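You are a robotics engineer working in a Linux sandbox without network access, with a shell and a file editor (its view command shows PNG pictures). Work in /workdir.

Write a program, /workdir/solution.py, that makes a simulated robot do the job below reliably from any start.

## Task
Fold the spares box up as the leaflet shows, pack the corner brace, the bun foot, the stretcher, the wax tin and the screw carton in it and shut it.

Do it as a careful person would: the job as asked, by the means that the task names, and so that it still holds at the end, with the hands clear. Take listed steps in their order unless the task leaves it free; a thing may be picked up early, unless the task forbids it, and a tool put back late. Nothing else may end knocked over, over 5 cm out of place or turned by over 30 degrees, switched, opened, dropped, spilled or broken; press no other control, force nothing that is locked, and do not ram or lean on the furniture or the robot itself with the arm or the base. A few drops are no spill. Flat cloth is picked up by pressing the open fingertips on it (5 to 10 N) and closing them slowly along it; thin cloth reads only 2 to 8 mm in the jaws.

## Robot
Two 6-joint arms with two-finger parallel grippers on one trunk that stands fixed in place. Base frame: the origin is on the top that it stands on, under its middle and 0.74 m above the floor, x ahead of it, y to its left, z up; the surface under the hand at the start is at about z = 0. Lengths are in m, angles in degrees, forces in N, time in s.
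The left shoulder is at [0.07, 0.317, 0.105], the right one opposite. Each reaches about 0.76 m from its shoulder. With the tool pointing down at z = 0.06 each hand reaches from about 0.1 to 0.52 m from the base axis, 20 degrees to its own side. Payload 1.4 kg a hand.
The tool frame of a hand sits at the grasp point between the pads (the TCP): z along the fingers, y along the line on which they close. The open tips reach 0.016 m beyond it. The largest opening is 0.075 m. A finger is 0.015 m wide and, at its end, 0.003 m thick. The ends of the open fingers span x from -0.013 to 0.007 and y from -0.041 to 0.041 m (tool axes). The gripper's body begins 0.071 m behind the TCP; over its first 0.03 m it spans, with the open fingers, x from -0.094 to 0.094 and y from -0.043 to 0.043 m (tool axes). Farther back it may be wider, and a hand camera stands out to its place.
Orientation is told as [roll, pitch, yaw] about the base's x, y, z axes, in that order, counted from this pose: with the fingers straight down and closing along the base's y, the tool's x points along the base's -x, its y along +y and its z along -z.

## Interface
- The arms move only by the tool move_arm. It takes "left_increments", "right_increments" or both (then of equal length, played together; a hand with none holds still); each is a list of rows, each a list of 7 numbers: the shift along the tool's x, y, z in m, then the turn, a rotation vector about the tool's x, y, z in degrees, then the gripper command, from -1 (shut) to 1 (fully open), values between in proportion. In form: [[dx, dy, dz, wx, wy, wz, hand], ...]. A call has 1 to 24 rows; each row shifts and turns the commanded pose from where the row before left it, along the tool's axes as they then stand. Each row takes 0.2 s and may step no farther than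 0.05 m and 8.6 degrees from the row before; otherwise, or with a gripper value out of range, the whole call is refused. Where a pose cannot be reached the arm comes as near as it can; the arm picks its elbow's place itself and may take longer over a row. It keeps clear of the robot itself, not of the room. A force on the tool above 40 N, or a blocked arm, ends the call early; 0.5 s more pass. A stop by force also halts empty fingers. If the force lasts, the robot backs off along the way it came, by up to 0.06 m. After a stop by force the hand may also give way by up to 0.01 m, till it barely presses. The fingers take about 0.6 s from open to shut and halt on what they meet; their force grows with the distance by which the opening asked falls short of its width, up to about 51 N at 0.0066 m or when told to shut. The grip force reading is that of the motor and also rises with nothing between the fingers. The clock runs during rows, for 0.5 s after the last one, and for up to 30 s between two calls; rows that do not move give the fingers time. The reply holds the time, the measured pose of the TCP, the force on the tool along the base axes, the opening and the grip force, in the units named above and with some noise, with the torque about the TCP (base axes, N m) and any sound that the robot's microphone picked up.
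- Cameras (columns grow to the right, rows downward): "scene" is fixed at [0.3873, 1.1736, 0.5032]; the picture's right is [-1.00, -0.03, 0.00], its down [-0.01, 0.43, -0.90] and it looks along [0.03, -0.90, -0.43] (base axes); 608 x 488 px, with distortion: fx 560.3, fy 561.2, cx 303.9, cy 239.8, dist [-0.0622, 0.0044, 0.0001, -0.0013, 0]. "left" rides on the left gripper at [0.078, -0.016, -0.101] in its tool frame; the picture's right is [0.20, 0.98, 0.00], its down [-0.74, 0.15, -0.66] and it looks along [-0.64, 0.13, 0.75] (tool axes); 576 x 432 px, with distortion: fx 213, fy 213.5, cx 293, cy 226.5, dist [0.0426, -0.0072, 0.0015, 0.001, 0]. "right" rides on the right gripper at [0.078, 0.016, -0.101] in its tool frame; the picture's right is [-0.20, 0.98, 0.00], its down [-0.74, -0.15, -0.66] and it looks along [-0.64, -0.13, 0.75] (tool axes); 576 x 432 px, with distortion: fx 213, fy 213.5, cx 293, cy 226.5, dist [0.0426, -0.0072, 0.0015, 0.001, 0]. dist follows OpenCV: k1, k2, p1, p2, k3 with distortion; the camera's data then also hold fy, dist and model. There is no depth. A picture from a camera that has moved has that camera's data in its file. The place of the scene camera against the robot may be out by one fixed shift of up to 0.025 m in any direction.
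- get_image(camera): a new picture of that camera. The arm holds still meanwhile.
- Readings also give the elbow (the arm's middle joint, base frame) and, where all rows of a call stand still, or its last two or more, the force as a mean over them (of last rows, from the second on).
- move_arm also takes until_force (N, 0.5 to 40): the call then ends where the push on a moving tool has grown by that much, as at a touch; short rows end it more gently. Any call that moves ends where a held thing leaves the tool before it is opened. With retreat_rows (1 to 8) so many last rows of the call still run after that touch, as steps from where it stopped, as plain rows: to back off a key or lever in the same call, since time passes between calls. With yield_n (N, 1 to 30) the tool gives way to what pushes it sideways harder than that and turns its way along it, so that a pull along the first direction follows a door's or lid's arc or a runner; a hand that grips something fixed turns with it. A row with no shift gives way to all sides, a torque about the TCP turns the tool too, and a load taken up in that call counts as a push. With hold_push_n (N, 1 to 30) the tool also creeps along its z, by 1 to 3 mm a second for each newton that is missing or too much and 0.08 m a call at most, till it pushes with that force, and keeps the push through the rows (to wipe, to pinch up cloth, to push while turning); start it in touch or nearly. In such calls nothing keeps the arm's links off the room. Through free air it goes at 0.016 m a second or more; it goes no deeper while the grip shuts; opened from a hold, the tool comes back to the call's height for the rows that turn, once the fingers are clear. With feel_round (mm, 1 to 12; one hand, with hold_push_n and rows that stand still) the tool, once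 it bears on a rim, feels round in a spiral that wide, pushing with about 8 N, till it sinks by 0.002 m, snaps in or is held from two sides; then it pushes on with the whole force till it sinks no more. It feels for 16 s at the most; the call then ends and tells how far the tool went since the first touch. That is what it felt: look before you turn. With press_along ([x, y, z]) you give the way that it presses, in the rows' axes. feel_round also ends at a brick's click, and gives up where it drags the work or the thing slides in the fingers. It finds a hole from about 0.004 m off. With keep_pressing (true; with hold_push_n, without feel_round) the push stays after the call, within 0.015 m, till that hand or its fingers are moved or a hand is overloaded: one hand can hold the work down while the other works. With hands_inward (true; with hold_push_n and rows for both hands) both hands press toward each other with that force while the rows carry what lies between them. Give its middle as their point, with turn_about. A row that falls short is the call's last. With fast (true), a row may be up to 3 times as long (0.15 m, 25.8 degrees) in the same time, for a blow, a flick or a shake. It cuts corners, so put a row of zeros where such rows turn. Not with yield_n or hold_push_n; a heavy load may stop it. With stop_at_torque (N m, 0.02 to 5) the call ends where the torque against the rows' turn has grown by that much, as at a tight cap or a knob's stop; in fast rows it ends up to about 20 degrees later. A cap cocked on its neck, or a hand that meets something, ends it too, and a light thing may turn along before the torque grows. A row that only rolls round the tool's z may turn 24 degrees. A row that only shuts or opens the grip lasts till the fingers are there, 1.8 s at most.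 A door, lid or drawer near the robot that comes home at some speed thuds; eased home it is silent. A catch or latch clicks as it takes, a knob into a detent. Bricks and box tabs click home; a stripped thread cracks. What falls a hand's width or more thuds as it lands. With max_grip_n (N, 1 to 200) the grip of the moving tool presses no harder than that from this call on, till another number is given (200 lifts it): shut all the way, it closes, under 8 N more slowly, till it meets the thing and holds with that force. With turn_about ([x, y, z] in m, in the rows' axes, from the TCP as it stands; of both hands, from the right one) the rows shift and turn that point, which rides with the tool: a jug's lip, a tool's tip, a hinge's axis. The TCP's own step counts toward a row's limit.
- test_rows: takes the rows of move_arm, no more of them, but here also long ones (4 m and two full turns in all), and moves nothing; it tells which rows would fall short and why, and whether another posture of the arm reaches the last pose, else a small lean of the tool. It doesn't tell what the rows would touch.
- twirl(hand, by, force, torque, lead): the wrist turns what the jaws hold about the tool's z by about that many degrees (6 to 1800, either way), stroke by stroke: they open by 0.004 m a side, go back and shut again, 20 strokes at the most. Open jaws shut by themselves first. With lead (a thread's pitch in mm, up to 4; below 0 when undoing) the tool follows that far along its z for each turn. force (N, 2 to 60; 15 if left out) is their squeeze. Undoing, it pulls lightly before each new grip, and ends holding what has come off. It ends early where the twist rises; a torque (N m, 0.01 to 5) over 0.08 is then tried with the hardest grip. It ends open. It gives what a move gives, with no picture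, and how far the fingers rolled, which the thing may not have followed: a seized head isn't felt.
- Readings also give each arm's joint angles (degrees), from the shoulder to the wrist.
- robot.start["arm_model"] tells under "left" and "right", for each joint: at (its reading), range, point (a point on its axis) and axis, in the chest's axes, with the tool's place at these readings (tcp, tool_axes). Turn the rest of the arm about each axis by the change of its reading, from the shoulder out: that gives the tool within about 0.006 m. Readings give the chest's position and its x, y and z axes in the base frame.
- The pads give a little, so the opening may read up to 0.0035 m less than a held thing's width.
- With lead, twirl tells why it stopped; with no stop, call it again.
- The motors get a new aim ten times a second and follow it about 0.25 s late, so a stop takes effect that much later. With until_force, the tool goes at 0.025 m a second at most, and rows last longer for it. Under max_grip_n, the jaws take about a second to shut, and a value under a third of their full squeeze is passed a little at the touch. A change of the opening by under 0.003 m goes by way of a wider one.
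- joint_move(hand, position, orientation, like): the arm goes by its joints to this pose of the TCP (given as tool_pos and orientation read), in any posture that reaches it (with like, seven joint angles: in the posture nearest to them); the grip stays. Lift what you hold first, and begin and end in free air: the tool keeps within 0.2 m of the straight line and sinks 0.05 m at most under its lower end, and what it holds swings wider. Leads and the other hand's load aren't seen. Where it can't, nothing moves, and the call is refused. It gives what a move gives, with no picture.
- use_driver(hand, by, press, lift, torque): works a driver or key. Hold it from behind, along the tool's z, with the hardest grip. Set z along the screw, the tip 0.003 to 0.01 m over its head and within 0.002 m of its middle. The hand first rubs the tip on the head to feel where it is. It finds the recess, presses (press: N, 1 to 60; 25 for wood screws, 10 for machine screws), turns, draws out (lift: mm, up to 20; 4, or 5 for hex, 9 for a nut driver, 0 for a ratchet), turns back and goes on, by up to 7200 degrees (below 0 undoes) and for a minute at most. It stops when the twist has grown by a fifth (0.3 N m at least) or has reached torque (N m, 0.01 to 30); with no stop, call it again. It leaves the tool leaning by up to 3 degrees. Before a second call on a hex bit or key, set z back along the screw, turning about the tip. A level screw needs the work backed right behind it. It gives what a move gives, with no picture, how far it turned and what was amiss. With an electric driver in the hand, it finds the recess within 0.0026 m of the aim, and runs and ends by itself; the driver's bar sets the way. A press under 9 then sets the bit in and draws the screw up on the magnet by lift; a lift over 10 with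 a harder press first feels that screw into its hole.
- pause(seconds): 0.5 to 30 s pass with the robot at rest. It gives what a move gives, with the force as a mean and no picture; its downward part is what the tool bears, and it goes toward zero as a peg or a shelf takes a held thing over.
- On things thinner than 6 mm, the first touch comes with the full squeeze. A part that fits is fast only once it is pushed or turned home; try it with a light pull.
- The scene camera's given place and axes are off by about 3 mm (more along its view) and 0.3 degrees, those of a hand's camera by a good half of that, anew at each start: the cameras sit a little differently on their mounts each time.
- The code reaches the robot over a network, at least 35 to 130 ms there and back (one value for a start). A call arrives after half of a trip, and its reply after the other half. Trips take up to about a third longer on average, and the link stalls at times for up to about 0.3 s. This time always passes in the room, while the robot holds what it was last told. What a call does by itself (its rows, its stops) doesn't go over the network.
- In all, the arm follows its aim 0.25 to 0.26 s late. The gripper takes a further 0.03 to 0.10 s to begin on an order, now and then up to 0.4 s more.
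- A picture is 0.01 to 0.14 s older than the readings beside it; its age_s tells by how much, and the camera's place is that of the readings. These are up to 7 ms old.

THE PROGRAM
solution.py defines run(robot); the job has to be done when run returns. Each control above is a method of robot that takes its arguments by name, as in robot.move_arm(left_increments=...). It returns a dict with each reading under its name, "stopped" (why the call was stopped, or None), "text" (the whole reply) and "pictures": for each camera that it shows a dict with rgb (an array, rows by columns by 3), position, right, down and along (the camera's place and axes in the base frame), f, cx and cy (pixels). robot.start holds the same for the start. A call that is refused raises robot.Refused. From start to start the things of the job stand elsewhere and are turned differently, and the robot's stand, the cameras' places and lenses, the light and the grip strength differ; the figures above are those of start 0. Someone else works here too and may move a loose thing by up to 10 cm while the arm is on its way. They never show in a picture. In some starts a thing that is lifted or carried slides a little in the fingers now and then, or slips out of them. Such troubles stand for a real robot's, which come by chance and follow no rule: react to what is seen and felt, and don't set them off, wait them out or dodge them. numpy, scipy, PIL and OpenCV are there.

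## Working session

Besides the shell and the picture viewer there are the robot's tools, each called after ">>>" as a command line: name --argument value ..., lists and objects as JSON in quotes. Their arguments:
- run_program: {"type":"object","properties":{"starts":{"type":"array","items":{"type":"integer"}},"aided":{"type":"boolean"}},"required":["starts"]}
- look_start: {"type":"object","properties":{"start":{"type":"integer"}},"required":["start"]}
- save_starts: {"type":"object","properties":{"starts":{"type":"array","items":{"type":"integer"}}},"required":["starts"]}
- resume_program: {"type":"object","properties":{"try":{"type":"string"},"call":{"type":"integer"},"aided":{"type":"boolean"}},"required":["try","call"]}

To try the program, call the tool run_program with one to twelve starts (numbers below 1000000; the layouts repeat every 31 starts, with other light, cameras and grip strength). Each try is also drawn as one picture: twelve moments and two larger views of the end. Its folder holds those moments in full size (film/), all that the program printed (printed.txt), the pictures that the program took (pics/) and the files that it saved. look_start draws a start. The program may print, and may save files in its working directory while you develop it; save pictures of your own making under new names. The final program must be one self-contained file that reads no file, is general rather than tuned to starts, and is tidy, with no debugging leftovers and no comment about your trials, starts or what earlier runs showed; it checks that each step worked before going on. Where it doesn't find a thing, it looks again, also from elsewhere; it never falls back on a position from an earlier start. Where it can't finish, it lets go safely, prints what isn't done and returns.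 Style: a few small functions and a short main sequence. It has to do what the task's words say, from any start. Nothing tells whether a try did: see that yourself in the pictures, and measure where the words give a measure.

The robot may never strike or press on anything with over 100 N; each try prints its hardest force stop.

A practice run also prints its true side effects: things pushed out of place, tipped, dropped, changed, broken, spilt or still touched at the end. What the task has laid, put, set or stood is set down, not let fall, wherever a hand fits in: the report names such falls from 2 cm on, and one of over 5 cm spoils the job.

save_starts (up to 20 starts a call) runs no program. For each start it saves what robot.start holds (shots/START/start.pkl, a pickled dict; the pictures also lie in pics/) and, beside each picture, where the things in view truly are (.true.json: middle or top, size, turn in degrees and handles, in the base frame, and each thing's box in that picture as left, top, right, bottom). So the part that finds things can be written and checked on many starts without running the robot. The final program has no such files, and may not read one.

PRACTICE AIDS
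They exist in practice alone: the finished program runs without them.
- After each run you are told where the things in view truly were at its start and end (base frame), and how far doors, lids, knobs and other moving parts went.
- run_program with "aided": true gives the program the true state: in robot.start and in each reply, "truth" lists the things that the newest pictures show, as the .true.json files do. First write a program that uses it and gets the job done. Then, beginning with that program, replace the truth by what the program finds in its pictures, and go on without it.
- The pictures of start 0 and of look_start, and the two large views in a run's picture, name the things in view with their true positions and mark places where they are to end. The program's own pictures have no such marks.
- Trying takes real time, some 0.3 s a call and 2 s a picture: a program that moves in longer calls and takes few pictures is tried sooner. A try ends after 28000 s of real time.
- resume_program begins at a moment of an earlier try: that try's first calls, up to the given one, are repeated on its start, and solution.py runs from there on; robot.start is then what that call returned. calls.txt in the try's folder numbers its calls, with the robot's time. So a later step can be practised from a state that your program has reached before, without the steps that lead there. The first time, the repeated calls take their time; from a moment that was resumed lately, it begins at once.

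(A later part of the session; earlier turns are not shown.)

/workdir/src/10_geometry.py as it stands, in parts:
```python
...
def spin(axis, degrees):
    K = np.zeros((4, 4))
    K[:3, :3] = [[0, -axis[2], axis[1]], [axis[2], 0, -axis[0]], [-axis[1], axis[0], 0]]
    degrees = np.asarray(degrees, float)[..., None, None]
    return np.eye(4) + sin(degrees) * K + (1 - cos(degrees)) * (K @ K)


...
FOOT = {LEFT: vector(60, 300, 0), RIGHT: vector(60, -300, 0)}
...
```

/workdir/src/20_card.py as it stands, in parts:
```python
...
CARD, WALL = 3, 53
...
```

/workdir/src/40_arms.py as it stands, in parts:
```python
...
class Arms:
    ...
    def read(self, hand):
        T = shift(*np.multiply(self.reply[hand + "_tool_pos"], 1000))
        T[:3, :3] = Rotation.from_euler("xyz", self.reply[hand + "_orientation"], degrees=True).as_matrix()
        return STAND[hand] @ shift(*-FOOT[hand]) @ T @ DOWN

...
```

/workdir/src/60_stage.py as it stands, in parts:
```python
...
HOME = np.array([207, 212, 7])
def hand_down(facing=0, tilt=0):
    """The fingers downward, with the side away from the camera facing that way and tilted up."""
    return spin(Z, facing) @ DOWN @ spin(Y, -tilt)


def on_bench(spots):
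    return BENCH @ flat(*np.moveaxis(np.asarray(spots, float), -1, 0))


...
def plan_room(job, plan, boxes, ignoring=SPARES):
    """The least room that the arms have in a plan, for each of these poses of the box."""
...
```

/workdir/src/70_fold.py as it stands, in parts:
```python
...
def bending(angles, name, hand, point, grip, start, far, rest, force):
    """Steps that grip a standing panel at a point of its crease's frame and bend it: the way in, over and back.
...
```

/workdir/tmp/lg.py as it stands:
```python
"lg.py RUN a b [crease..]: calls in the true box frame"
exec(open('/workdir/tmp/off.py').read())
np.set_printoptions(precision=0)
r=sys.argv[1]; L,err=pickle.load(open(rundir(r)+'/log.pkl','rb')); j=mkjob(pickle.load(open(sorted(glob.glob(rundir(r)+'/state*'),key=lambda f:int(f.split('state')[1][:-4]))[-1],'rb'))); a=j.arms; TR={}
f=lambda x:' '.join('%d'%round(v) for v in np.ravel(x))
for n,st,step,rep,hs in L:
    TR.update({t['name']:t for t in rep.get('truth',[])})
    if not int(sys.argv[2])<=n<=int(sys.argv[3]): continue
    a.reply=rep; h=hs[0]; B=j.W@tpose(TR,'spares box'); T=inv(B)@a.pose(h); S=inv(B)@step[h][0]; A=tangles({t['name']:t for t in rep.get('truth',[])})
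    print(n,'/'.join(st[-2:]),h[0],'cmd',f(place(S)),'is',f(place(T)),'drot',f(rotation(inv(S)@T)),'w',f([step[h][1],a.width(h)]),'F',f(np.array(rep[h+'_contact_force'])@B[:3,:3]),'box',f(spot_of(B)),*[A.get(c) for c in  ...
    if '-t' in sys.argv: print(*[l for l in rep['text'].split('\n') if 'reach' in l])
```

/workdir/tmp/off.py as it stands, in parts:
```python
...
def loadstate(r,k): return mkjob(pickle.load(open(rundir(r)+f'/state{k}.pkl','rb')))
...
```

```bash
cd /workdir && for r in 025 026 027; do echo == $r; cut -c1-190 runs/${r}_start0/printed.txt | head -19; done; cp runs/077_start5/film/* /tmp/ 2>/dev/null; ls runs/077_start5 runs/077_start5/film
```

```text
== 025
(0, 90) t396 l[  1.8 142.6  31. ] e[ 5.2 17.6  5.8] F[1.7 3.3 2.8] w2 [0.312, 0.28, 0.002] 140.0 0 IW83 WT8 RFE75 LFE68
(25, 80) t398 l[  0.7 131.9  47. ] e[18.1 50.6 17.1] F[-0.1  6.6  0.2] w2 [0.312, 0.279, 0.004] 140.0 2 IW84 WT9 FW12 RFE75 LFE68 BW2
(60, 50) t400 l[  1.3 107.6  75.1] e[19.2 53.1 24. ] F[2.2 6.1 1.5] w2 [0.312, 0.28, 0.003] 140.0 1 IW56 WT4 FW51 RFE77 LFE74
(90, 20) t402 l[ 0.8 71.3 84.2] e[18.6 46.4 24.4] F[1.  4.7 4.8] w2 [0.312, 0.28, 0.002] 140.0 0 IW21 WT-2 FW92 RFE94 LFE94
(90, 20) t404 l[ 0.8 71.3 84.1] e[18.6 46.4 24.3] F[1.2 4.4 5.8] w2 [0.312, 0.28, 0.002] 140.0 0 IW21 WT-2 FW92 RFE94 LFE94
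(90, 30) t406 l[-7.7 28.2 66.2] e[ 7.6 18.2  6.9] F[0.5 2.2 1.5] w45 [0.312, 0.28, 0.002] 140.0 0 IW66 WT5 FW90 RFE94 RS75
(90, 60) t408 l[-8.8 22.3 63.1] e[13.  32.5 13.5] F[0.4 1.8 5.1] w45 [0.312, 0.28, 0.002] 140.0 0 IW68 WT6 FW92 RFE98 RS76
(90, 90) t410 l[-9.  24.  59.4] e[14.7 30.1 22.7] F[-0.2 -0.8 14. ] w45 [0.312, 0.279, 0.002] 140.0 0 IW75 WT6 FW92 RFE99 RS76
(90, 120) t412 l[-8.7 24.2 51.9] e[12.7 12.9 31.8] F[-1.2 -6.1 20.7] w45 [0.312, 0.28, 0.002] 140.0 0 IW82 WT6 FW92 RFE99 RS78
(90, 140) t414 l[-8.3 41.8 49.5] e[  7.9 -15.9  31.3] F[ -1.2 -12.5  25.8] w0 [0.312, 0.28, 0.002] 140.0 0 IW91 WT6 FW89 RFE95 RS79 LFE97
(90, 165) t416 l[-8.5 63.  25.1] e[  1.3 -26.8  -9.9] F[ 0.7 -9.5  2.3] w0 [0.317, 0.283, 0.002] 139.0 0 IW132 WT13 FW90 RFE90 LFE90 RS87
(90, 182) t418 l[-8.1 70.5 23.8] e[ -2.2 -42.9 -32.4] F[  1.3 -10.7  -0.1] w0 [0.321, 0.287, 0.002] 139.0 0 LID1 IW130 FW90 WT28 RFE90 LFE90 RS88 BW-2
(90, 170) t420 l[-6.5 60.4 28.9] e[-3.   1.2  1. ] F[-0.8 -0.3  2.1] w0 [0.321, 0.287, 0.002] 139.0 0 IW123 WT20 FW88 RFE90 RS88 BW-1
free t421 [0.321, 0.287, 0.002] 139.0 0 IW73 WT11 FW52 RFE78
== 026
(52.3, 84.4) t425 l[ -0.4 140.2  92.1] e[-0.4 -0.5  2.8] F[-0.5 -0.  -0.8] w70 [0.321, 0.287, 0.002] 139.0 0 IW73 WT11 FW52 RFE78 LFE78
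(52.3, 84.4) t427 l[ -4.1 117.1  71.1] e[-0.   4.8  2.2] F[1.2 1.8 1.4] w70 [0.321, 0.287, 0.002] 139.0 0 IW83 WT12 FW55 RFE79 LFE79
(90, 70) t429 l[-10.4  56.9  67. ] e[1.2 8.9 3.5] F[1.4 1.2 0.6] w70 [0.321, 0.287, 0.002] 139.0 0 IW81 WT11 FW59 RFE79 LFE79 RS75
(90, 95) t431 l[-10.5  73.1  51.6] e[ 6.2 22.6 16.8] F[-0.6  2.2  7.1] w63 [0.321, 0.287, 0.002] 139.0 0 IW95 FW42 WT14 RFE75 LFE73 RS76
(90, 125) t433 l[-9.9 98.3 33.6] e[ 5.6 37.6 19.3] F[-0.9  2.7  5.5] w41 [0.321, 0.287, 0.002] 139.0 0 IW104 FW20 WT16 RFE68 LFE73
(90, 155) t435 l[-4.1 83.6 22.6] e[ 3.  16.2  9.5] F[0.2 1.  2. ] w22 [0.321, 0.287, 0.002] 139.0 0 IW142 FW28 WT19 RFE90 LFE90
(90, 180) t437 l[-4.6 78.6 16.3] e[-0.9  1.8  3.3] F[-0.5  0.2  0.4] w0 [0.321, 0.287, 0.002] 139.0 0 FW37 IW81 WT11 RFE76 LFE76
(90, 180) t439 l[-14.   67.5   0.1] e[ 5.3  8.3 10.2] F[1.5 0.7 5.5] w0 [0.321, 0.287, 0.002] 139.0 0 FW37 IW81 RFE76 WT11 LFE76
(90, 180) t441 l[-1.2 80.7 18.2] e[-1.2 -0.2 -0.5] F[-0.3 -0.7 -1.3] w0 [0.321, 0.287, 0.002] 139.0 0 FW37 IW81 WT11 RFE76 LFE76
free t444 [0.321, 0.287, 0.002] 139.0 0 IW71 WT8 FW37 RFE76 LFE76
== 027
(0, 90) t396 l[  0.7 143.2  34.7] e[ 4.2 16.8  8.5] F[-0.2  1.7  3.4] w2 [0.312, 0.28, 0.002] 140.0 0 IW84 WT6 RFE75 LFE68
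(25, 80) t398 l[  0.3 130.6  46.5] e[17.  48.5 16.6] F[0.2 6.7 1.4] w2 [0.312, 0.28, 0.003] 140.0 1 IW86 WT8 FW11 RFE75 LFE68
(60, 50) t400 l[ -0.2 116.   77.3] e[18.3 58.6 26.3] F[0.7 7.2 1.6] w2 [0.312, 0.279, 0.008] 140.0 5 IW70 WT8 FW31 RFE75 BW4 LFE68 LBE75
(90, 25) t402 l[ 0.  79.8 86.6] e[14.5 44.2 24. ] F[0.6 3.9 4.9] w2 [0.312, 0.28, 0.002] 140.0 0 IW33 FW80 RFE86 LFE86
(90, 50) t404 l[-5.2 33.9 69. ] e[ 3.3 14.2  3.7] F[0.5 1.4 0.1] w45 [0.312, 0.28, 0.002] 140.0 0 IW74 WT6 FW78 RFE86 RS73 LFE86
(90, 80) t406 l[-7.1 14.1 62.7] e[13.1 19.2 14.2] F[0.3 0.6 7.7] w45 [0.312, 0.28, 0.002] 140.0 0 IW73 WT7 FW94 RFE108 RS76 LFE111
(90, 110) t408 l[-8.3 15.8 55.3] e[16.8  1.5 36.2] F[ 0.4 -5.4 25. ] w44 [0.312, 0.28, 0.002] 140.0 0 IW77 WT7 FW94 RFE108 RS77 LFE112
(90, 130) t410 l[-7.2 26.  52.5] e[  5.1 -29.7  34.4] F[-1.5 -8.6 25.2] w29 [0.312, 0.28, 0.002] 140.0 0 IW82 WT7 FW94 RFE109 RS78 LFE113
(90, 120) t412 l[-6.6 40.  53.4] e[  0.  -18.1  20.9] F[-1.3 -4.7 15. ] w0 [0.312, 0.28, 0.002] 140.0 0 IW83 WT8 FW94 RFE109 LFE113 RS79
(90, 80) t414 l[-6.8 33.7 57.9] e[4.8 8.3 2. ] F[0.2 1.2 1.4] w0 [0.312, 0.28, 0.002] 140.0 0 IW82 WT8 FW91 RFE92 RS79 LFE92
(90, 80) t416 l[-10.3  52.8  62.3] e[ 0.7 -2.   8.3] F[-0.6 -0.7  4.6] w54 [0.312, 0.28, 0.002] 140.0 0 IW93 WT8 FW66 RFE83 LFE83 RS78
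(90, 110) t418 l[-9.7 92.4 36.5] e[ 7.9 29.9 14.2] F[0.4 2.3 5.1] w45 [0.312, 0.28, 0.002] 140.0 0 IW114 FW20 WT9 RFE74 LFE76
(90, 135) t420 l[-9.4 85.1 25.1] e[ 4.9 23.2  9.3] F[0.4 1.8 4.1] w30 [0.312, 0.28, 0.002] 140.0 0 IW147 FW29 WT10 RFE90 LFE90
(90, 160) t422 l[-8.  80.6 21.3] e[-0.6 11.6  6.1] F[-1.8 -1.1  2. ] w18 [0.312, 0.28, 0.002] 140.0 0 IW154 FW31 WT8 RFE90 LFE90
(90, 180) t424 l[-4.5 75.9 17.6] e[-0.7  3.5  2.4] F[-0.2  0.7  0.3] w0 [0.312, 0.28, 0.002] 140.0 0 FW36 IW86 WT2 RFE76 LFE76
(90, 180) t426 l[-16.7  62.1   0.2] e[3.3 6.3 4.9] F[-0.2  0.4  2.6] w0 [0.312, 0.28, 0.002] 140.0 0 FW36 RFE76 IW86 WT2 RS77 LFE76
(90, 180) t428 l[-2.2 77.6 20.2] e[-2.2  1.2 -0.5] F[0.4 0.2 0.6] w0 [0.312, 0.28, 0.002] 140.0 0 FW36 IW86 WT2 RFE76 LFE76
free t430 [0.312, 0.28, 0.002] 140.0 0 IW80 FW36 RFE76 LFE76
runs/077_start5:
calls.txt
film
film.png
log.pkl
pics
printed.txt
solution.py
state0.pkl
state1.pkl
state2.pkl
state3.pkl
state4.pkl
state5.pkl
state6.pkl
state7.pkl
state8.pkl
views.pkl

runs/077_start5/film:
00_0s.png
01_19s.png
02_59s.png
03_83s.png
04_111s.png
05_156s.png
06_210s.png
07_263s.png
08_329s.png
09_411s.png
10_542s.png
11_660s.png
```

```bash
cd /workdir && for r in 028 029 030 031; do echo == $r; cut -c1-190 runs/${r}_start0/printed.txt | head -17; done
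```

```text
== 028
[143.2  28.4   0.    0. ] B [  1.1 144.1  32.1] A [142.   32.1] F [0.5 1.3 1.8] w2 g51 [0.312, 0.28] 0 IW83 LFE68 RFE75 WT8
[130.7  52.1 -15.    0. ] B [  0.7 132.3  47.1] A [130.3  46.6] F [1.1 9.1 1.4] w2 g51 [0.312, 0.28] 1 BW1 FW11 IW84 LFE68 RFE75 WT9
[105.1  76.6 -20.    0. ] B [  0.5 107.6  73.9] A [105.7  73.2] F [2.2 6.4 3.2] w2 g51 [0.312, 0.28] 0 FW52 IW55 LFE74 RFE77 WT4
[ 76.5  84.  -20.    0. ] B [ 0.4 78.1 85.2] A [76.1 84.4] F [0.1 3.6 5.4] w2 g51 [0.312, 0.28] 0 FW85 IW28 LFE88 RFE88
[111.5  74.5 -15.    0. ] B [  0.2 116.1  75.4] A [114.2  74.8] F [-0.3  0.  -0.3] w2 g51 [0.312, 0.28] 0 FW51 IW54 LFE76 RFE76 WT2
free t408 [0.312, 0.28, 0.002] 140.0 0 IW48 WT2 FW44 RFE76 LFE76
Traceback (most recent call last):
  File "solution.py", line 302, in run
    anchor(g,0,-200,30); lift(g); lock(g); g.shot('scene','left')
                                  ~~~~^^^
  File "solution.py", line 295, in lock
    t=Two(g); g.jgo(L,t.H(150,90,45,75)[0],w=.075); t.last=np.array([150,90,45,75,0,0,0,0,0,0])
                      ~~~^^^^^^^^^^^^^^
== 029
[143.2  32.4   0.    0. ] B [  2.  144.8  36.9] A [142.8  36.8] F [0.8 0.6 2.7] w2 g51 [0.312, 0.28] 0 IW83 LFE68 RFE75 WT8
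[129.7  55.9 -15.    0. ] B [  1.  131.2  51.8] A [129.2  51.3] F [0.9 8.4 0.3] w2 g51 [0.312, 0.279] 1 BW1 FW11 IW84 LFE68 RFE75 WT9
[103.7  80.3 -20.    0. ] B [  1.5 106.2  77. ] A [104.3  76.3] F [2.8 7.1 1.4] w2 g51 [0.312, 0.28] 0 FW51 IW57 LFE74 RFE77 WT5
[ 70.6  87.2 -20.    0. ] B [ 1.1 69.6 89.6] A [67.6 88.9] F [-0.1  4.5  6.6] w2 g51 [0.312, 0.28] 0 FW91 IW23 LFE91 RFE91 WT-2
[ 60.   83.4 -10.   45. ] B [-8.1 41.1 71.2] A [-4.  67.1] F [-0.2  0.7  1.2] w45 g0 [0.312, 0.28] 0 FW91 IW68 RFE96 RS76 WT5
[46.7 68.6  5.  45. ] B [-9.4 37.9 65.4] A [-6.8 70.9] F [-0.2 -0.1  8.6] w45 g0 [0.312, 0.28] 0 FW92 IW73 RFE97 RS76 WT6
[45.4 62.4 15.  45. ] B [-10.5  39.6  59.4] A [-3.3 72. ] F [ 0.4 -0.5 14.1] w45 g0 [0.312, 0.28] 0 FW92 IW81 LFE101 RFE98 RS78 WT6
[45.4 62.4 15.   0. ] B [-10.6  38.2  56. ] A [38.2 56. ] F [ 0.3 -0.1 10.6] w0 g40 [0.312, 0.28] 0 FW92 IW84 LFE101 RFE98 RS78 WT8
[42.4 62.5 -8.   0. ] B [-10.1  34.5  52.4] A [34.5 52.4] F [ 0.6  0.8 13.2] w0 g39 [0.312, 0.28] 0 FW92 IW86 LFE101 RFE98 RS79 WT9
[95.9 70.  -8.  54. ] B [-11.   45.3  48.2] A [-7.9 51.3] F [ 3.1 -8.9 12.6] w53 g0 [0.312, 0.28] 0 FW86 IW100 LFE91 RFE89 RS81 WT7
[94.6 48.5 15.  54. ] B [-25.1  57.5  27.6] A [ 8.2 48.3] F [-0.  -7.3  3.4] w54 g0 [0.312, 0.28] 0 FW90 IW125 LFE90 RFE90 RS85 WT14
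[84.9 51.1 15.  44. ] B [-25.2  57.4  26.9] A [17.  42.6] F [ 1.  -3.7  3.3] w43 g0 [0.312, 0.28] 0 FW90 IW128 LFE90 RFE90 RS86 WT12
[83.8 50.2 10.  42. ] B [-29.1  57.   17.7] A [16.8 29.1] F [ 2.6 -5.   7.5] w42 g0 [0.312, 0.28] 0 FW90 IW128 RFE90 RS86 WT20
[83.8 50.2 10.  42. ] B [-29.1  57.2  17.7] A [16.9 29.1] F [ 2.6 -4.7  7.7] w42 g0 [0.312, 0.28] 0 FW90 IW128 RFE90 RS87 WT20
[83.8 50.2 10.  42. ] B [-29.2  57.3  17.6] A [17. 29.] F [ 2.1 -4.5  8.3] w42 g0 [0.312, 0.28] 0 FW90 IW128 RFE90 RS87 WT20
[83.8 50.2 10.  42. ] B [-29.1  57.4  17.7] A [17.2 28.9] F [ 1.2 -6.2  8.3] w42 g0 [0.312, 0.28] 0 FW90 IW128 RFE90 RS87 WT20
[86. 30.  0. 26.] B [-28.5  59.8   9.8] A [34.  12.6] F [-0.  -3.5  3.2] w26 g0 [0.312, 0.28] 0 FW90 IW129 RFE90 RS87 WT26
== 030
[143.2  30.4   0.    0. ] B [  1.6 144.5  34.3] A [142.4  34.3] F [0.6 0.4 2.1] w2 g51 [0.312, 0.28] 0 IW82 LFE68 RFE75 WT8
[130.2  54.  -15.    0. ] B [  1.1 131.8  48.9] A [129.7  48.4] F [2.1 7.9 1.3] w2 g51 [0.312, 0.28] 1 BW1 FW12 IW84 LFE68 RFE75 WT9
[104.4  78.4 -20.    0. ] B [  1.1 106.3  75.7] A [104.2  75. ] F [1.2 6.1 3.1] w2 g51 [0.312, 0.28] 0 FW53 IW54 LFE75 RFE77 WT4
[ 71.4  85.4 -20.    0. ] B [ 0.8 71.3 86.7] A [69.2 86. ] F [0.7 4.1 6.4] w2 g51 [0.312, 0.28] 0 FW91 IW23 LFE92 RFE92 WT-2
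[ 61.4  82.  -10.   30. ] B [-7.4 42.4 71. ] A [12.5 68.1] F [-0.2  1.7  1.9] w30 g1 [0.312, 0.28] 0 FW92 IW66 LFE99 RFE97 RS76 WT5
[48.6 68.1  0.  30. ] B [-8.  40.6 66.1] A [10.7 66.8] F [1.  0.6 7.1] w30 g0 [0.312, 0.28] 0 FW92 IW72 LFE100 RFE98 RS76 WT5
[47.4 61.8  0.  30. ] B [-9.3 41.8 59.3] A [12.3 60. ] F [ 0.6 -3.2 14.9] w30 g0 [0.312, 0.28] 0 FW92 IW80 LFE100 RFE98 RS77 WT5
[49.3 55.5  0.  30. ] B [-8.8 50.1 55.3] A [21.  55.2] F [ 1.1 -7.2 15.4] w29 g0 [0.312, 0.28] 0 FW85 IW91 LFE91 RFE88 RS79 WT7
[54.  36.8 -5.  30. ] B [-8.3 50.2 50.1] A [21.3 47.8] F [ -2.3 -10.7  18.7] w29 g0 [0.312, 0.28] 0 FW85 IW97 LFE91 RFE88 RS80 WT7
[ 58.4  22.5 -15.   24. ] B [-7.9 57.4 25.7] A [34.8 19.7] F [-1.7 -6.9  5.9] w23 g0 [0.312, 0.28] 0 FW90 IW124 LFE90 RFE90 RS85 WT16
[ 60.7  10.5 -20.   22. ] B [-7.7 57.9  9.3] A [36.9  2.2] F [-0.4 -5.1  6.9] w22 g0 [0.312, 0.28] 0 FW90 IW126 LFE90 RFE90 RS86 WT24
[ 60.7   7.5 -20.   22. ] B [-10.3  54.6   3.8] A [33.8 -3.1] F [ 0.3 -6.1 24.4] w22 g0 [0.312, 0.28] 0 FW90 IW126 LFE90 RFE90 RS86 WT23
[ 66.3   9.6 -20.   28. ] B [-10.   57.3   5. ] A [35.7 -2.2] F [-1.2 -9.3 25.3] w23 g0 [0.312, 0.28] 0 FW90 IW128 LFE90 RFE90 RS87 WT22
[ 71.9  11.6 -20.   34. ] B [-10.   60.8   5.5] A [36.  -2.4] F [ 0.2 -7.5 25.2] w26 g0 [0.312, 0.28] 0 FW90 IW139 LFE90 RFE90 RS90 WT14
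[ 77.6  13.7 -20.   40. ] B [-10.4  70.7   9.7] A [34.8 -2.2] F [ -1.6 -10.1  26. ] w38 g0 [0.313, 0.28] 0 FW91 IW130 LFE90 RFE90 RS91 WT38
[ 83.2  15.7 -20.   46. ] B [-10.3  75.7  11.4] A [34.9 -1.9] F [-0.5 -8.1 26.6] w43 g0 [0.313, 0.28] 0 FW91 IW125 LFE90 RFE90 RS91 WT52
[ 58.8   6.8 -20.   20. ] B [-7.5 54.2  7.3] A [35.7  1. ] F [-0.6 -2.2 15.8] w20 g0 [0.313, 0.28] 0 FW88 IW116 LFE89 RS89 WT32
== 031
[ 83.2  15.7 -20.   46. ] B [-10.4  77.6  12.4] A [32.4 -2. ] F [-0.  -7.7 25.5] w47 g0 [0.313, 0.28] 0 FW91 IW124 LFE90 RFE90 RS91 WT56
[ 83.2  15.7 -20.   46. ] B [-10.5  78.8  12.6] A [33.7 -1.9] F [ -0.5 -15.7  29.3] w47 g0 [0.313, 0.28] 0 FW91 IW123 LFE90 RFE90 RS91 WT56
[ 84.4  11.9 -15.   46. ] B [-11.1  78.9  10.4] A [29.5 -1.8] F [  0.3 -20.8  28.5] w51 g0 [0.313, 0.28] 0 BW-2 FW90 IW121 LFE90 LID1 RFE90 RS91 WT58
! ['stopped in row 2 (left hand): the force on the tool passed its limit at 40 ']
! ['stopped in row 5 (left hand): the force on the tool passed its limit at 45 ']
! ['stopped in row 4 (left hand): the force on the tool passed its limit at 45 ']
! ['stopped in row 4 (left hand): the force on the tool passed its limit at 43 ']
[ 85.    9.6 -12.   46. ] B [-8.6 41.2  7.6] A [-13.7   1.3] F [-0.2 -1.3  5. ] w55 g1 [0.33, 0.301] 0 FW52 IW81 RBE74 RFE80 RS80 WT28
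! ['stopped in row 4 (left hand): the force on the tool passed its limit at 43 ']
! ['stopped in row 2 (left hand): the force on the tool passed its limit at 40 ']
[ 83.2  15.7 -20.   46. ] B [-11.5  33.4  24.9] A [-15.    1.4] F [-0.6 -6.9 19.6] w54 g0 [0.363, 0.34] 0 FW49 IW80 LS78 RBE74 RFE77 RS78 WT28
[ 85.    9.6 -12.   46. ] B [-12.9  36.   14.3] A [-15.   -2.8] F [-0.7 -9.7 27.3] w54 g0 [0.363, 0.34] 0 FW49 IW80 LS78 RBE74 RFE77 RS78 WT28
[ 58.8   6.8 -20.   20. ] B [-7.4 -2.2  8.5] A [-19.6   0.8] F [-0.6  4.1  7.6] w19 g0 [0.363, 0.339] 0 FW49 IW80 LBE74 LS78 RBE74 RFE77 RS78
[ 58.8  16.8 -20.   20. ] B [-3.4 -7.  15.3] A [-25.3   8. ] F [ 1.   1.  -0.4] w20 g0 [0.359, 0.334] 0 FW49 IW80 LBE74 LS78 RBE74 RS78
free t506 [0.359, 0.334, 0.002] 139.0 0 RBE74 RS78 IW80 LBE74 LS78
```

```bash
cd /workdir && for s in 0 5 7; do head -c 1100 runs/077_start$s/printed.txt; echo; echo; done; python3 tmp/lg.py 77.5 60 200 'left side' 'right side' | grep -v lever | awk '{print $1,$2,$(NF-1),$NF}' | tr '\n' ';'; cat tmp/plan.py
```

```text
|0@0 |1@63 (left,0,0,180) <box 97 err[0. 5.] 0.6 s0.31> LS=2/0.6 Trying again: the left side stands at only 2 degrees.
(left,0,0,180) LS=69/71.1 |2@127 <wax tin 132 err[4. 1.] 0 s0.52 t0> pick WT:r s0 l0 w50 CARRY[198. 210.   6.]->[189. 209.   6.] |3@155 (left,15,12,0) Trying again: the left arm fell short (stopped in row 2 (left hand): the force on the tool passed its limit at 40 N (the readings are from after the stop)).
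(left,15,12,0) Trying again: the left arm fell short (stopped in row 3 (left hand): the force on the tool passed its limit at 40 N (the readings are from after the stop)).
(left,0,12,0) RS=73/72.5 |4@211 ((30,-245,125,25),25,0,-90) LFE=76/78.4 |5@227 ((30,-245,100,25),0,0,90) RFE=78/78.4 |6@243 ((30,-245,100,25),0,-12,-90) LBE=88/85.2 Trying again: the left back ear stands at only 85 degrees.
((30,-245,125,25),0,0,-90) LBE=94/89.8 |7@276 CARRY[207. 214.   4.]->[210. 203.   2.] ((30,-245,125,25),25,12,90) RBE=92/90.3 |8@305 (left,35,12,0) IW=44/47.3 ((30,-245,125,25),) Trying again: the inner wall didn't roll in.
<box 362 err[-47. 120.] 32.6 s0.13> Trying again: the

|0@0 |1@65 (left,0,0,180) LS=69/71.0 |2@91 pick SC:l s0 l0 w40 CARRY[202. 212.   6.]->[199. 208.   5.] |3@116 (left,15,12,0) RS=72/72.8 |4@140 ((30,-245,125,25),25,0,-90) LFE=79/78.2 |5@156 ((30,-245,100,25),0,0,90) RFE=78/77.6 |6@172 ((30,-245,100,25),0,-12,-90) LBE=87/85.7 |7@183 ((30,-245,125,25),25,12,90) RBE=94/91.1 |8@200 (left,35,12,0) IW=45/49.8 ((30,-245,125,25),) Trying again: the inner wall didn't roll in.
<box 259 err[-44. 120.] 32.7 s0.12> Trying again: there is no clear way.
<box 263 err[-55. 178.] -11.4 s0.07> Trying again: there is no clear way.
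<box 267 err[-15.  61.] 13.5 s0.10> Trying again: there is no clear way.
<box 271 err[  7. -13.] 0.8 s0.33> Trying again: there is no clear way.
<box 275 err[  6. -22.] 1.6 s0.32> FAILED lock the front wall there is no clear way


|0@0 |1@63 (left,0,-10,180) LS=74/72.4 |2@92 pick CB:l s0 l0 w36 pick BF:l s0 l0 w50 CARRY[207. 212.   7.]->[204. 204.   7.] |3@134 (left,0,22,0) RS=74/72.4 |4@161 ((30,-245,125,25),25,0,-90) LFE=79/78.8 |5@177 ((30,-245,125,25),0,0,90) RFE=80/77.4 |6@188 ((30,-245,125,25),0,-12,-90) LBE=88/86.2 Trying again: the left back ear stands at only 86 degrees.
((30,-245,125,25),0,0,-90) LBE=92/89.7 |7@221 ((30,-245,125,25),25,0,90) RBE=94/91.0 |8@233 (left,35,12,0) IW=43/48.0 ((30,-245,125,25),) Trying again: the inner wall didn't roll in.
<box 292 err[-40. 119.] 30.8 s0.12> Trying again: there is no clear way.
<box 296 err[-71. 169.] -7.1 s0.07> Trying again: there is no clear way.
<box 300 err[ 7. 21.] -1.0 s0.16> Trying again: there is no clear way.
<box 304 err[  7. -13.] -0.4 s0.27> Trying again: there is no clear way.
<box 308 err[  7. -14.] 0.4 s0.27> FAILED lock the front wall there is no clear way


60 look_all_round/travel None 0.0;62 look_all_round/travel 0.0 None;64 look_at/travel 0.0 0.0;66 park/travel None 0.0;67 approach/travel 0.0 0.0;68 approach/travel 0.0 None;70 erect 0.0 None;71 erect 0.0 None;72 erect 0.1 None;86 erect 127.4 0.0;87 erect/set_jaws 119.8 0.1;88 erect 71.0 None;89 erect 71.0 None;90 look_at/travel 71.0 0.1;92 look_at/travel 71.0 None;94 pick_up/travel 71.0 None;96 transfer/pick_up 71.0 None;97 transfer/pick_up 71.0 None;98 pick_up/set_jaws 71.0 None;99 transfer/set_down 71.0 None;100 set_down/travel 71.0 None;101 transfer/set_down 71.0 None;102 transfer/set_down 71.0 None;103 set_down/set_jaws 71.0 None;104 transfer/set_down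 71.0 None;105 transfer/set_down 71.0 None;106 look_at/travel 71.0 None;108 approach/travel 71.0 0.1;110 bring_home/carry_box 71.0 0.1;111 carry_box/set_jaws 89.4 0.1;112 bring_home/carry_box 89.1 0.1;113 carry_box/set_jaws 71.0 0.1;114 bring_home/carry_box 71.0 0.1;115 look_at/travel 71.0 0.1;117 approach/travel 71.0 0.1;119 erect 71.0 0.1;120 erect 71.0 0.1;121 erect 71.0 0.1;135 erect 70.5 129.8;136 erect/set_jaws 70.5 121.2;137 erect 70.5 72.8;138 erect 70.5 72.8;139 look_at/travel 70.5 72.8;141 approach/travel None 72.8;143 turn_ear/pin None 72.8;144 turn_ear/pin None 72.8;145 approach/travel 70.5 None;146 approach/travel 70.5 None;148 turn_ear/bend 70.5 None;149 bend/set_jaws 84.7 None;150 turn_ear/bend 87.3 None;151 turn_ear/bend 87.3 None;152 turn_ear/bend 87.2 None;153 bend/set_jaws 71.2 None;154 turn_ear/bend 71.2 None;155 look_at/travel 71.2 None;157 approach/travel 71.2 None;158 approach/travel 71.2 None;160 turn_ear/pin 71.2 None;161 turn_ear/pin 71.2 None;162 approach/travel None 72.6;164 turn_ear/bend None 72.6;165 bend/set_jaws None 87.9;166 turn_ear/bend None 87.7;167 turn_ear/bend None 87.7;168 turn_ear/bend None 87.6;169 bend/set_jaws None 73.0;170 turn_ear/bend None 73.0;171 look_at/travel None 73.0;173 approach/travel 71.1 None;175 turn_ear/bend 71.1 None;176 bend/set_jaws 87.9 None;177 turn_ear/bend 90.8 None;178 turn_ear/bend 90.4 None;179 turn_ear/bend 88.4 None;180 bend/set_jaws 71.4 None;181 turn_ear/bend 71.3 None;182 look_at/travel 71.3 None;184 approach/travel 71.3 None;185 approach/travel 71.3 None;187 turn_ear/pin 71.3 None;188 turn_ear/pin 71.3 None;189 approach/travel None 72.9;190 approach/travel None 72.9;192 turn_ear/bend None 72.9;193 bend/set_jaws None 82.7;194 turn_ear/bend None 88.2;195 turn_ear/bend None 88.3;196 turn_ear/bend None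 85.5;197 bend/set_jaws None 73.2;198 turn_ear/bend None 73.2;199 look_at/travel None 73.2;survey=None
exec(open('/workdir/tmp/fake.py').read())
class Eyes:
    def __init__(s,r): s.mount={LEFT:shift(78,-16,-119),RIGHT:shift(78,16,-119)}; s.views=[]
    def picture(s,*a): pass
def survey(job):
    for h in FOOT: park(job,h)
STEPS[0]=('find',survey)
def check_box(job,h): pass
def look_again(job): pass
def check_spare(job,h,n): job.arms.robot.held=SOLIDS[n].size[1]/1000
def find_spare(job,n,h): job.arms.robot.held=.002; look_at(job,h,place(job.scene.places[n]),230)
def inspect(job,h,*n): look_at(job,h,place(job.scene.box@folded(n[0],job.scene.angles)@PANELS[n[0]].crease) if n else place(job.scene.box))
def wrap(n,f):
    g=globals()[n]
    def w(*a,**k): r=g(*a,**k); print(f(r,*a),end=' '); return r
    globals()[n]=w
wrap('carry_box',lambda r,j,s:f'CARRY{s}')
wrap('pick_up',lambda r,j,n,h,g:f'{n.split()[-1][:3]}:{h[0]}' +(f'(skew{g.skew} lean{g.lean})' if g.skew or g.lean else ''))
if '-v' in sys.argv: wrap('stage',lambda r,*a:r)
for s in eval(sys.argv[1]):
    t=time.time(); job=Job(Fake(s)); job.scene=true_scene(s); print(s,spot_of(job.scene.box),end=' ')
    try:
        for k,st in enumerate(STEPS):
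            if st[1] is pack and st[2] not in job.scene.places: continue
            print(f'|{k}',end=' ' ); st[1](job,*st[2:])
    except Snag as e: print('  *** FAIL',st[0],e,end='')
    print(f' [{job.arms.robot.calls}c {job.arms.robot.rows*.2:.0f}s cpu{time.time()-t:.0f}]',flush=True)
```

```bash
cd /workdir && cat tmp/ed.py && cat > tmp/t.py <<'EOF'
exec(open('/workdir/tmp/off.py').read())
job=loadstate('77.5',4); job.scene.box=on_bench(HOME)
for name in ('left side','right side'):
  for far in (143,150):
    def plan(hand, along, tilt, facing):
        way_in, over, back = bending(job.scene.angles, name, hand, (along, 18, CARD / 2), spin(X, -90) @ hand_down(facing, tilt), 84, far, 86, -6 * Z)
        return {hand: [*way_in, *over[::-4], back[-1]]}
    opts=list(product(FOOT,(0,-20,20,-40,40),(0,12,-10,22),(0,180)))
    r=[plan_room(job,plan(*o),job.scene.box) for o in opts]
    print(name,far,[(opts[k],round(r[k])) for k in np.argsort(r)[::-1][:5]])
EOF
OMP_NUM_THREADS=1 python3 tmp/t.py; python3 tmp/lg.py 77.0 66 96 'left side' | cut -d' ' -f1,3- ; python3 tmp/lg.py 77.0 156 176 'right side' | cut -d' ' -f1,3-
```

```text
def sub(f,a,b):
    f=[g for g in __import__('glob').glob('/workdir/src/*.py')+__import__('glob').glob('/workdir/tmp/*.py') if g.endswith(f+'.py')][0]
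    s=open(f).read(); assert a in s,(f,a); open(f,'w').write(s.replace(a,b))
def redef(f,text):
    "replace the top-level def/class that text begins with"
    import re
    f=[g for g in __import__('glob').glob('/workdir/src/*.py') if g.endswith(f+'.py')][0]; s=open(f).read()
    for part in re.split(r'\n\n\n(?=def |class )',text.strip('\n')):
        name=re.match(r'(def|class) \w+',part)[0]; m=re.search(r'^'+name+r'\b.*?(?=\n\n\n|\n?\Z)',s,re.S|re.M)
        if m: s=s[:m.start()]+part+s[m.end():]; end=m.start()+len(part)
        else: s=s[:end]+'\n\n\n'+part+s[end:]; end+=len(part)+3
    open(f,'w').write(s)
left side 143 [(('left', -40, 0, 180), 32), (('left', 0, 0, 180), 32), (('left', 40, 0, 180), 32), (('left', -20, 0, 180), 32), (('left', 20, 0, 180), 32)]
left side 150 [(('left', 0, 0, 180), 18), (('left', 20, 0, 180), 18), (('left', -40, 0, 180), 18), (('left', 40, 0, 180), 18), (('left', -20, 0, 180), 18)]
right side 143 [(('left', 40, 22, 0), 25), (('left', 20, 22, 0), 23), (('left', 0, 22, 0), 20), (('left', -20, 22, 0), 18), (('left', -40, 22, 0), 15)]
right side 150 [(('left', 40, 22, 0), 3), (('left', 20, 22, 0), 2), (('left', 0, 22, 0), 0), (('left', -20, 22, 0), -1), (('left', -40, 22, 0), -2)]
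66 l cmd 128 0 72 is 128 0 72 drot 0 0 0 w 61 61 F 0 0 0 box 131 231 16 0.0
68 l cmd 129 1 11 is 129 2 13 drot 0 0 0 w 61 61 F 0 0 0 box 131 231 16 0.0
69 l cmd 121 1 0 is 124 3 2 drot 0 -1 0 w 61 61 F 4 1 4 box 131 231 16 0.0
70 l cmd 121 1 -3 is 126 3 -3 drot 1 0 0 w 61 61 F 2 0 26 box 131 231 16 0.1
71 l cmd 123 1 -2 is 122 3 -2 drot 0 0 0 w 45 56 F 2 0 24 box 131 231 16 0.1
72 l cmd 115 2 15 is 112 3 11 drot -1 0 0 w 42 40 F 3 0 18 box 130 231 16 0.1
73 l cmd 125 1 -2 is 126 4 -1 drot 1 0 0 w 52 53 F 0 0 25 box 131 231 16 0.1
74 l cmd 125 1 -2 is 125 4 -1 drot 0 0 0 w 36 53 F 2 1 22 box 131 231 16 0.1
75 l cmd 120 1 14 is 112 1 10 drot -2 0 0 w 39 37 F 1 0 20 box 131 231 16 0.6
76 l cmd 124 1 -2 is 126 4 -1 drot 0 0 0 w 52 53 F 0 2 24 box 132 232 16 0.3
77 l cmd 124 1 -2 is 124 3 -2 drot 0 0 0 w 36 52 F 3 1 22 box 132 232 16 0.4
78 l cmd 120 1 14 is 112 1 10 drot -2 0 0 w 38 37 F 1 0 20 box 132 232 16 0.3
79 l cmd 124 1 -2 is 126 4 -1 drot 1 0 0 w 52 53 F 1 1 24 box 132 232 16 0.3
80 l cmd 124 1 -2 is 125 4 -2 drot 1 0 0 w 36 52 F 3 1 23 box 132 232 16 0.3
81 l cmd 119 0 14 is 111 1 10 drot -2 0 0 w 38 37 F -1 1 20 box 132 233 16 0.4
82 l cmd 124 0 -2 is 127 2 -1 drot 1 0 0 w 52 52 F 1 2 24 box 132 233 16 0.4
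83 l cmd 124 0 -2 is 125 3 -1 drot 1 0 0 w 36 52 F 2 0 25 box 132 233 16 0.4
84 l cmd 119 0 14 is 112 1 10 drot -1 0 0 w 38 37 F 1 -1 20 box 132 233 16 0.6
85 l cmd 123 0 -2 is 127 2 -1 drot 1 0 0 w 52 53 F 0 0 25 box 133 234 16 0.6
86 l cmd 123 0 -2 is 125 3 -1 drot 1 0 0 w 36 52 F 3 0 23 box 133 234 16 0.6
87 l cmd 118 0 14 is 112 1 10 drot -1 0 0 w 38 36 F 1 1 19 box 133 234 16 0.7
88 l cmd 121 2 -2 is 126 4 -1 drot 2 0 0 w 52 52 F 1 0 25 box 134 234 15 0.7
89 l cmd 121 2 -2 is 123 4 -2 drot 1 0 0 w 36 52 F 3 1 24 box 134 234 15 0.8
90 l cmd 116 2 14 is 111 3 10 drot -1 0 0 w 38 37 F 2 0 19 box 134 234 15 0.6
91 l cmd 121 2 -2 is 126 5 -1 drot 2 0 0 w 52 52 F 2 0 26 box 134 234 15 0.6
92 l cmd 94 1 -1 is 96 4 0 drot 1 0 1 w 0 0 F 2 0 12 box 136 235 15 0.6
93 l cmd 94 1 -1 is 99 5 5 drot 2 0 1 w 12 11 F 3 0 12 box 136 235 15 0.6
94 l cmd 129 1 -1 is 132 4 2 drot 2 0 0 w 70 70 F -1 -1 13 box 136 235 15 0.6
95 l cmd 124 1 75 is 121 0 69 drot 0 0 0 w 70 70 F 1 1 1 box 136 235 15 0.6
96 l cmd 55 21 46 is 52 22 45 drot 0 0 0 w 0 0 F 0 -1 0 box 136 235 15 0.6
156 l cmd -127 14 72 is -130 13 71 drot 0 0 0 w 61 62 F 1 1 0 box 189 208 5 0.1
158 l cmd -128 17 11 is -130 16 10 drot 0 0 0 w 61 62 F 0 0 0 box 189 208 5 0.1
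159 l cmd -120 17 0 is -128 14 2 drot -1 0 0 w 61 62 F -3 -1 6 box 189 208 5 0.1
160 l cmd -120 17 -3 is -131 11 -4 drot -1 1 1 w 61 61 F -2 -1 28 box 189 208 5 0.1
161 l cmd -122 17 -2 is -127 11 -3 drot 0 2 0 w 45 52 F -4 0 27 box 189 208 5 0.2
162 l cmd -113 17 14 is -118 14 16 drot -1 1 0 w 38 47 F -4 1 22 box 189 208 5 40.1
163 l cmd -124 17 -2 is -132 12 -3 drot -1 1 0 w 52 53 F -2 0 25 box 189 208 5 12.6
164 l cmd -124 17 -2 is -128 13 -2 drot 0 1 0 w 36 47 F -3 0 26 box 189 208 5 12.4
165 l cmd -117 17 13 is -118 17 15 drot 1 0 -1 w 33 46 F -2 -1 24 box 189 208 5 51.3
166 l cmd -124 17 -2 is -129 14 -3 drot 0 1 0 w 52 52 F -2 -1 25 box 189 208 5 20.7
167 l cmd -126 17 -2 is -125 19 2 drot 1 0 0 w 36 46 F 0 1 2 box 190 208 5 21.6
168 l cmd -127 17 2 is -128 17 5 drot 0 0 0 w 36 37 F 0 -1 6 box 192 208 4 26.2
169 r cmd 274 -372 290 is 274 -372 290 drot 0 0 0 w 0 0 F 0 0 0 box 192 208 4 26.2
170 l cmd -127 17 2 is -128 17 6 drot 0 0 0 w 57 58 F 0 1 0 box 192 208 4 25.3
171 l cmd -128 17 80 is -129 16 76 drot 0 1 0 w 58 58 F 0 0 0 box 192 208 4 25.3
172 l cmd -23 -37 156 is -24 -37 152 drot -1 0 0 w 0 0 F -2 -1 -2 box 192 208 4 25.3
174 l cmd -127 14 72 is -125 14 73 drot 0 0 0 w 61 61 F 0 0 0 box 192 208 4 25.3
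176 l cmd -128 17 11 is -128 18 13 drot 0 0 0 w 61 61 F 1 1 0 box 192 208 4 25.3
```

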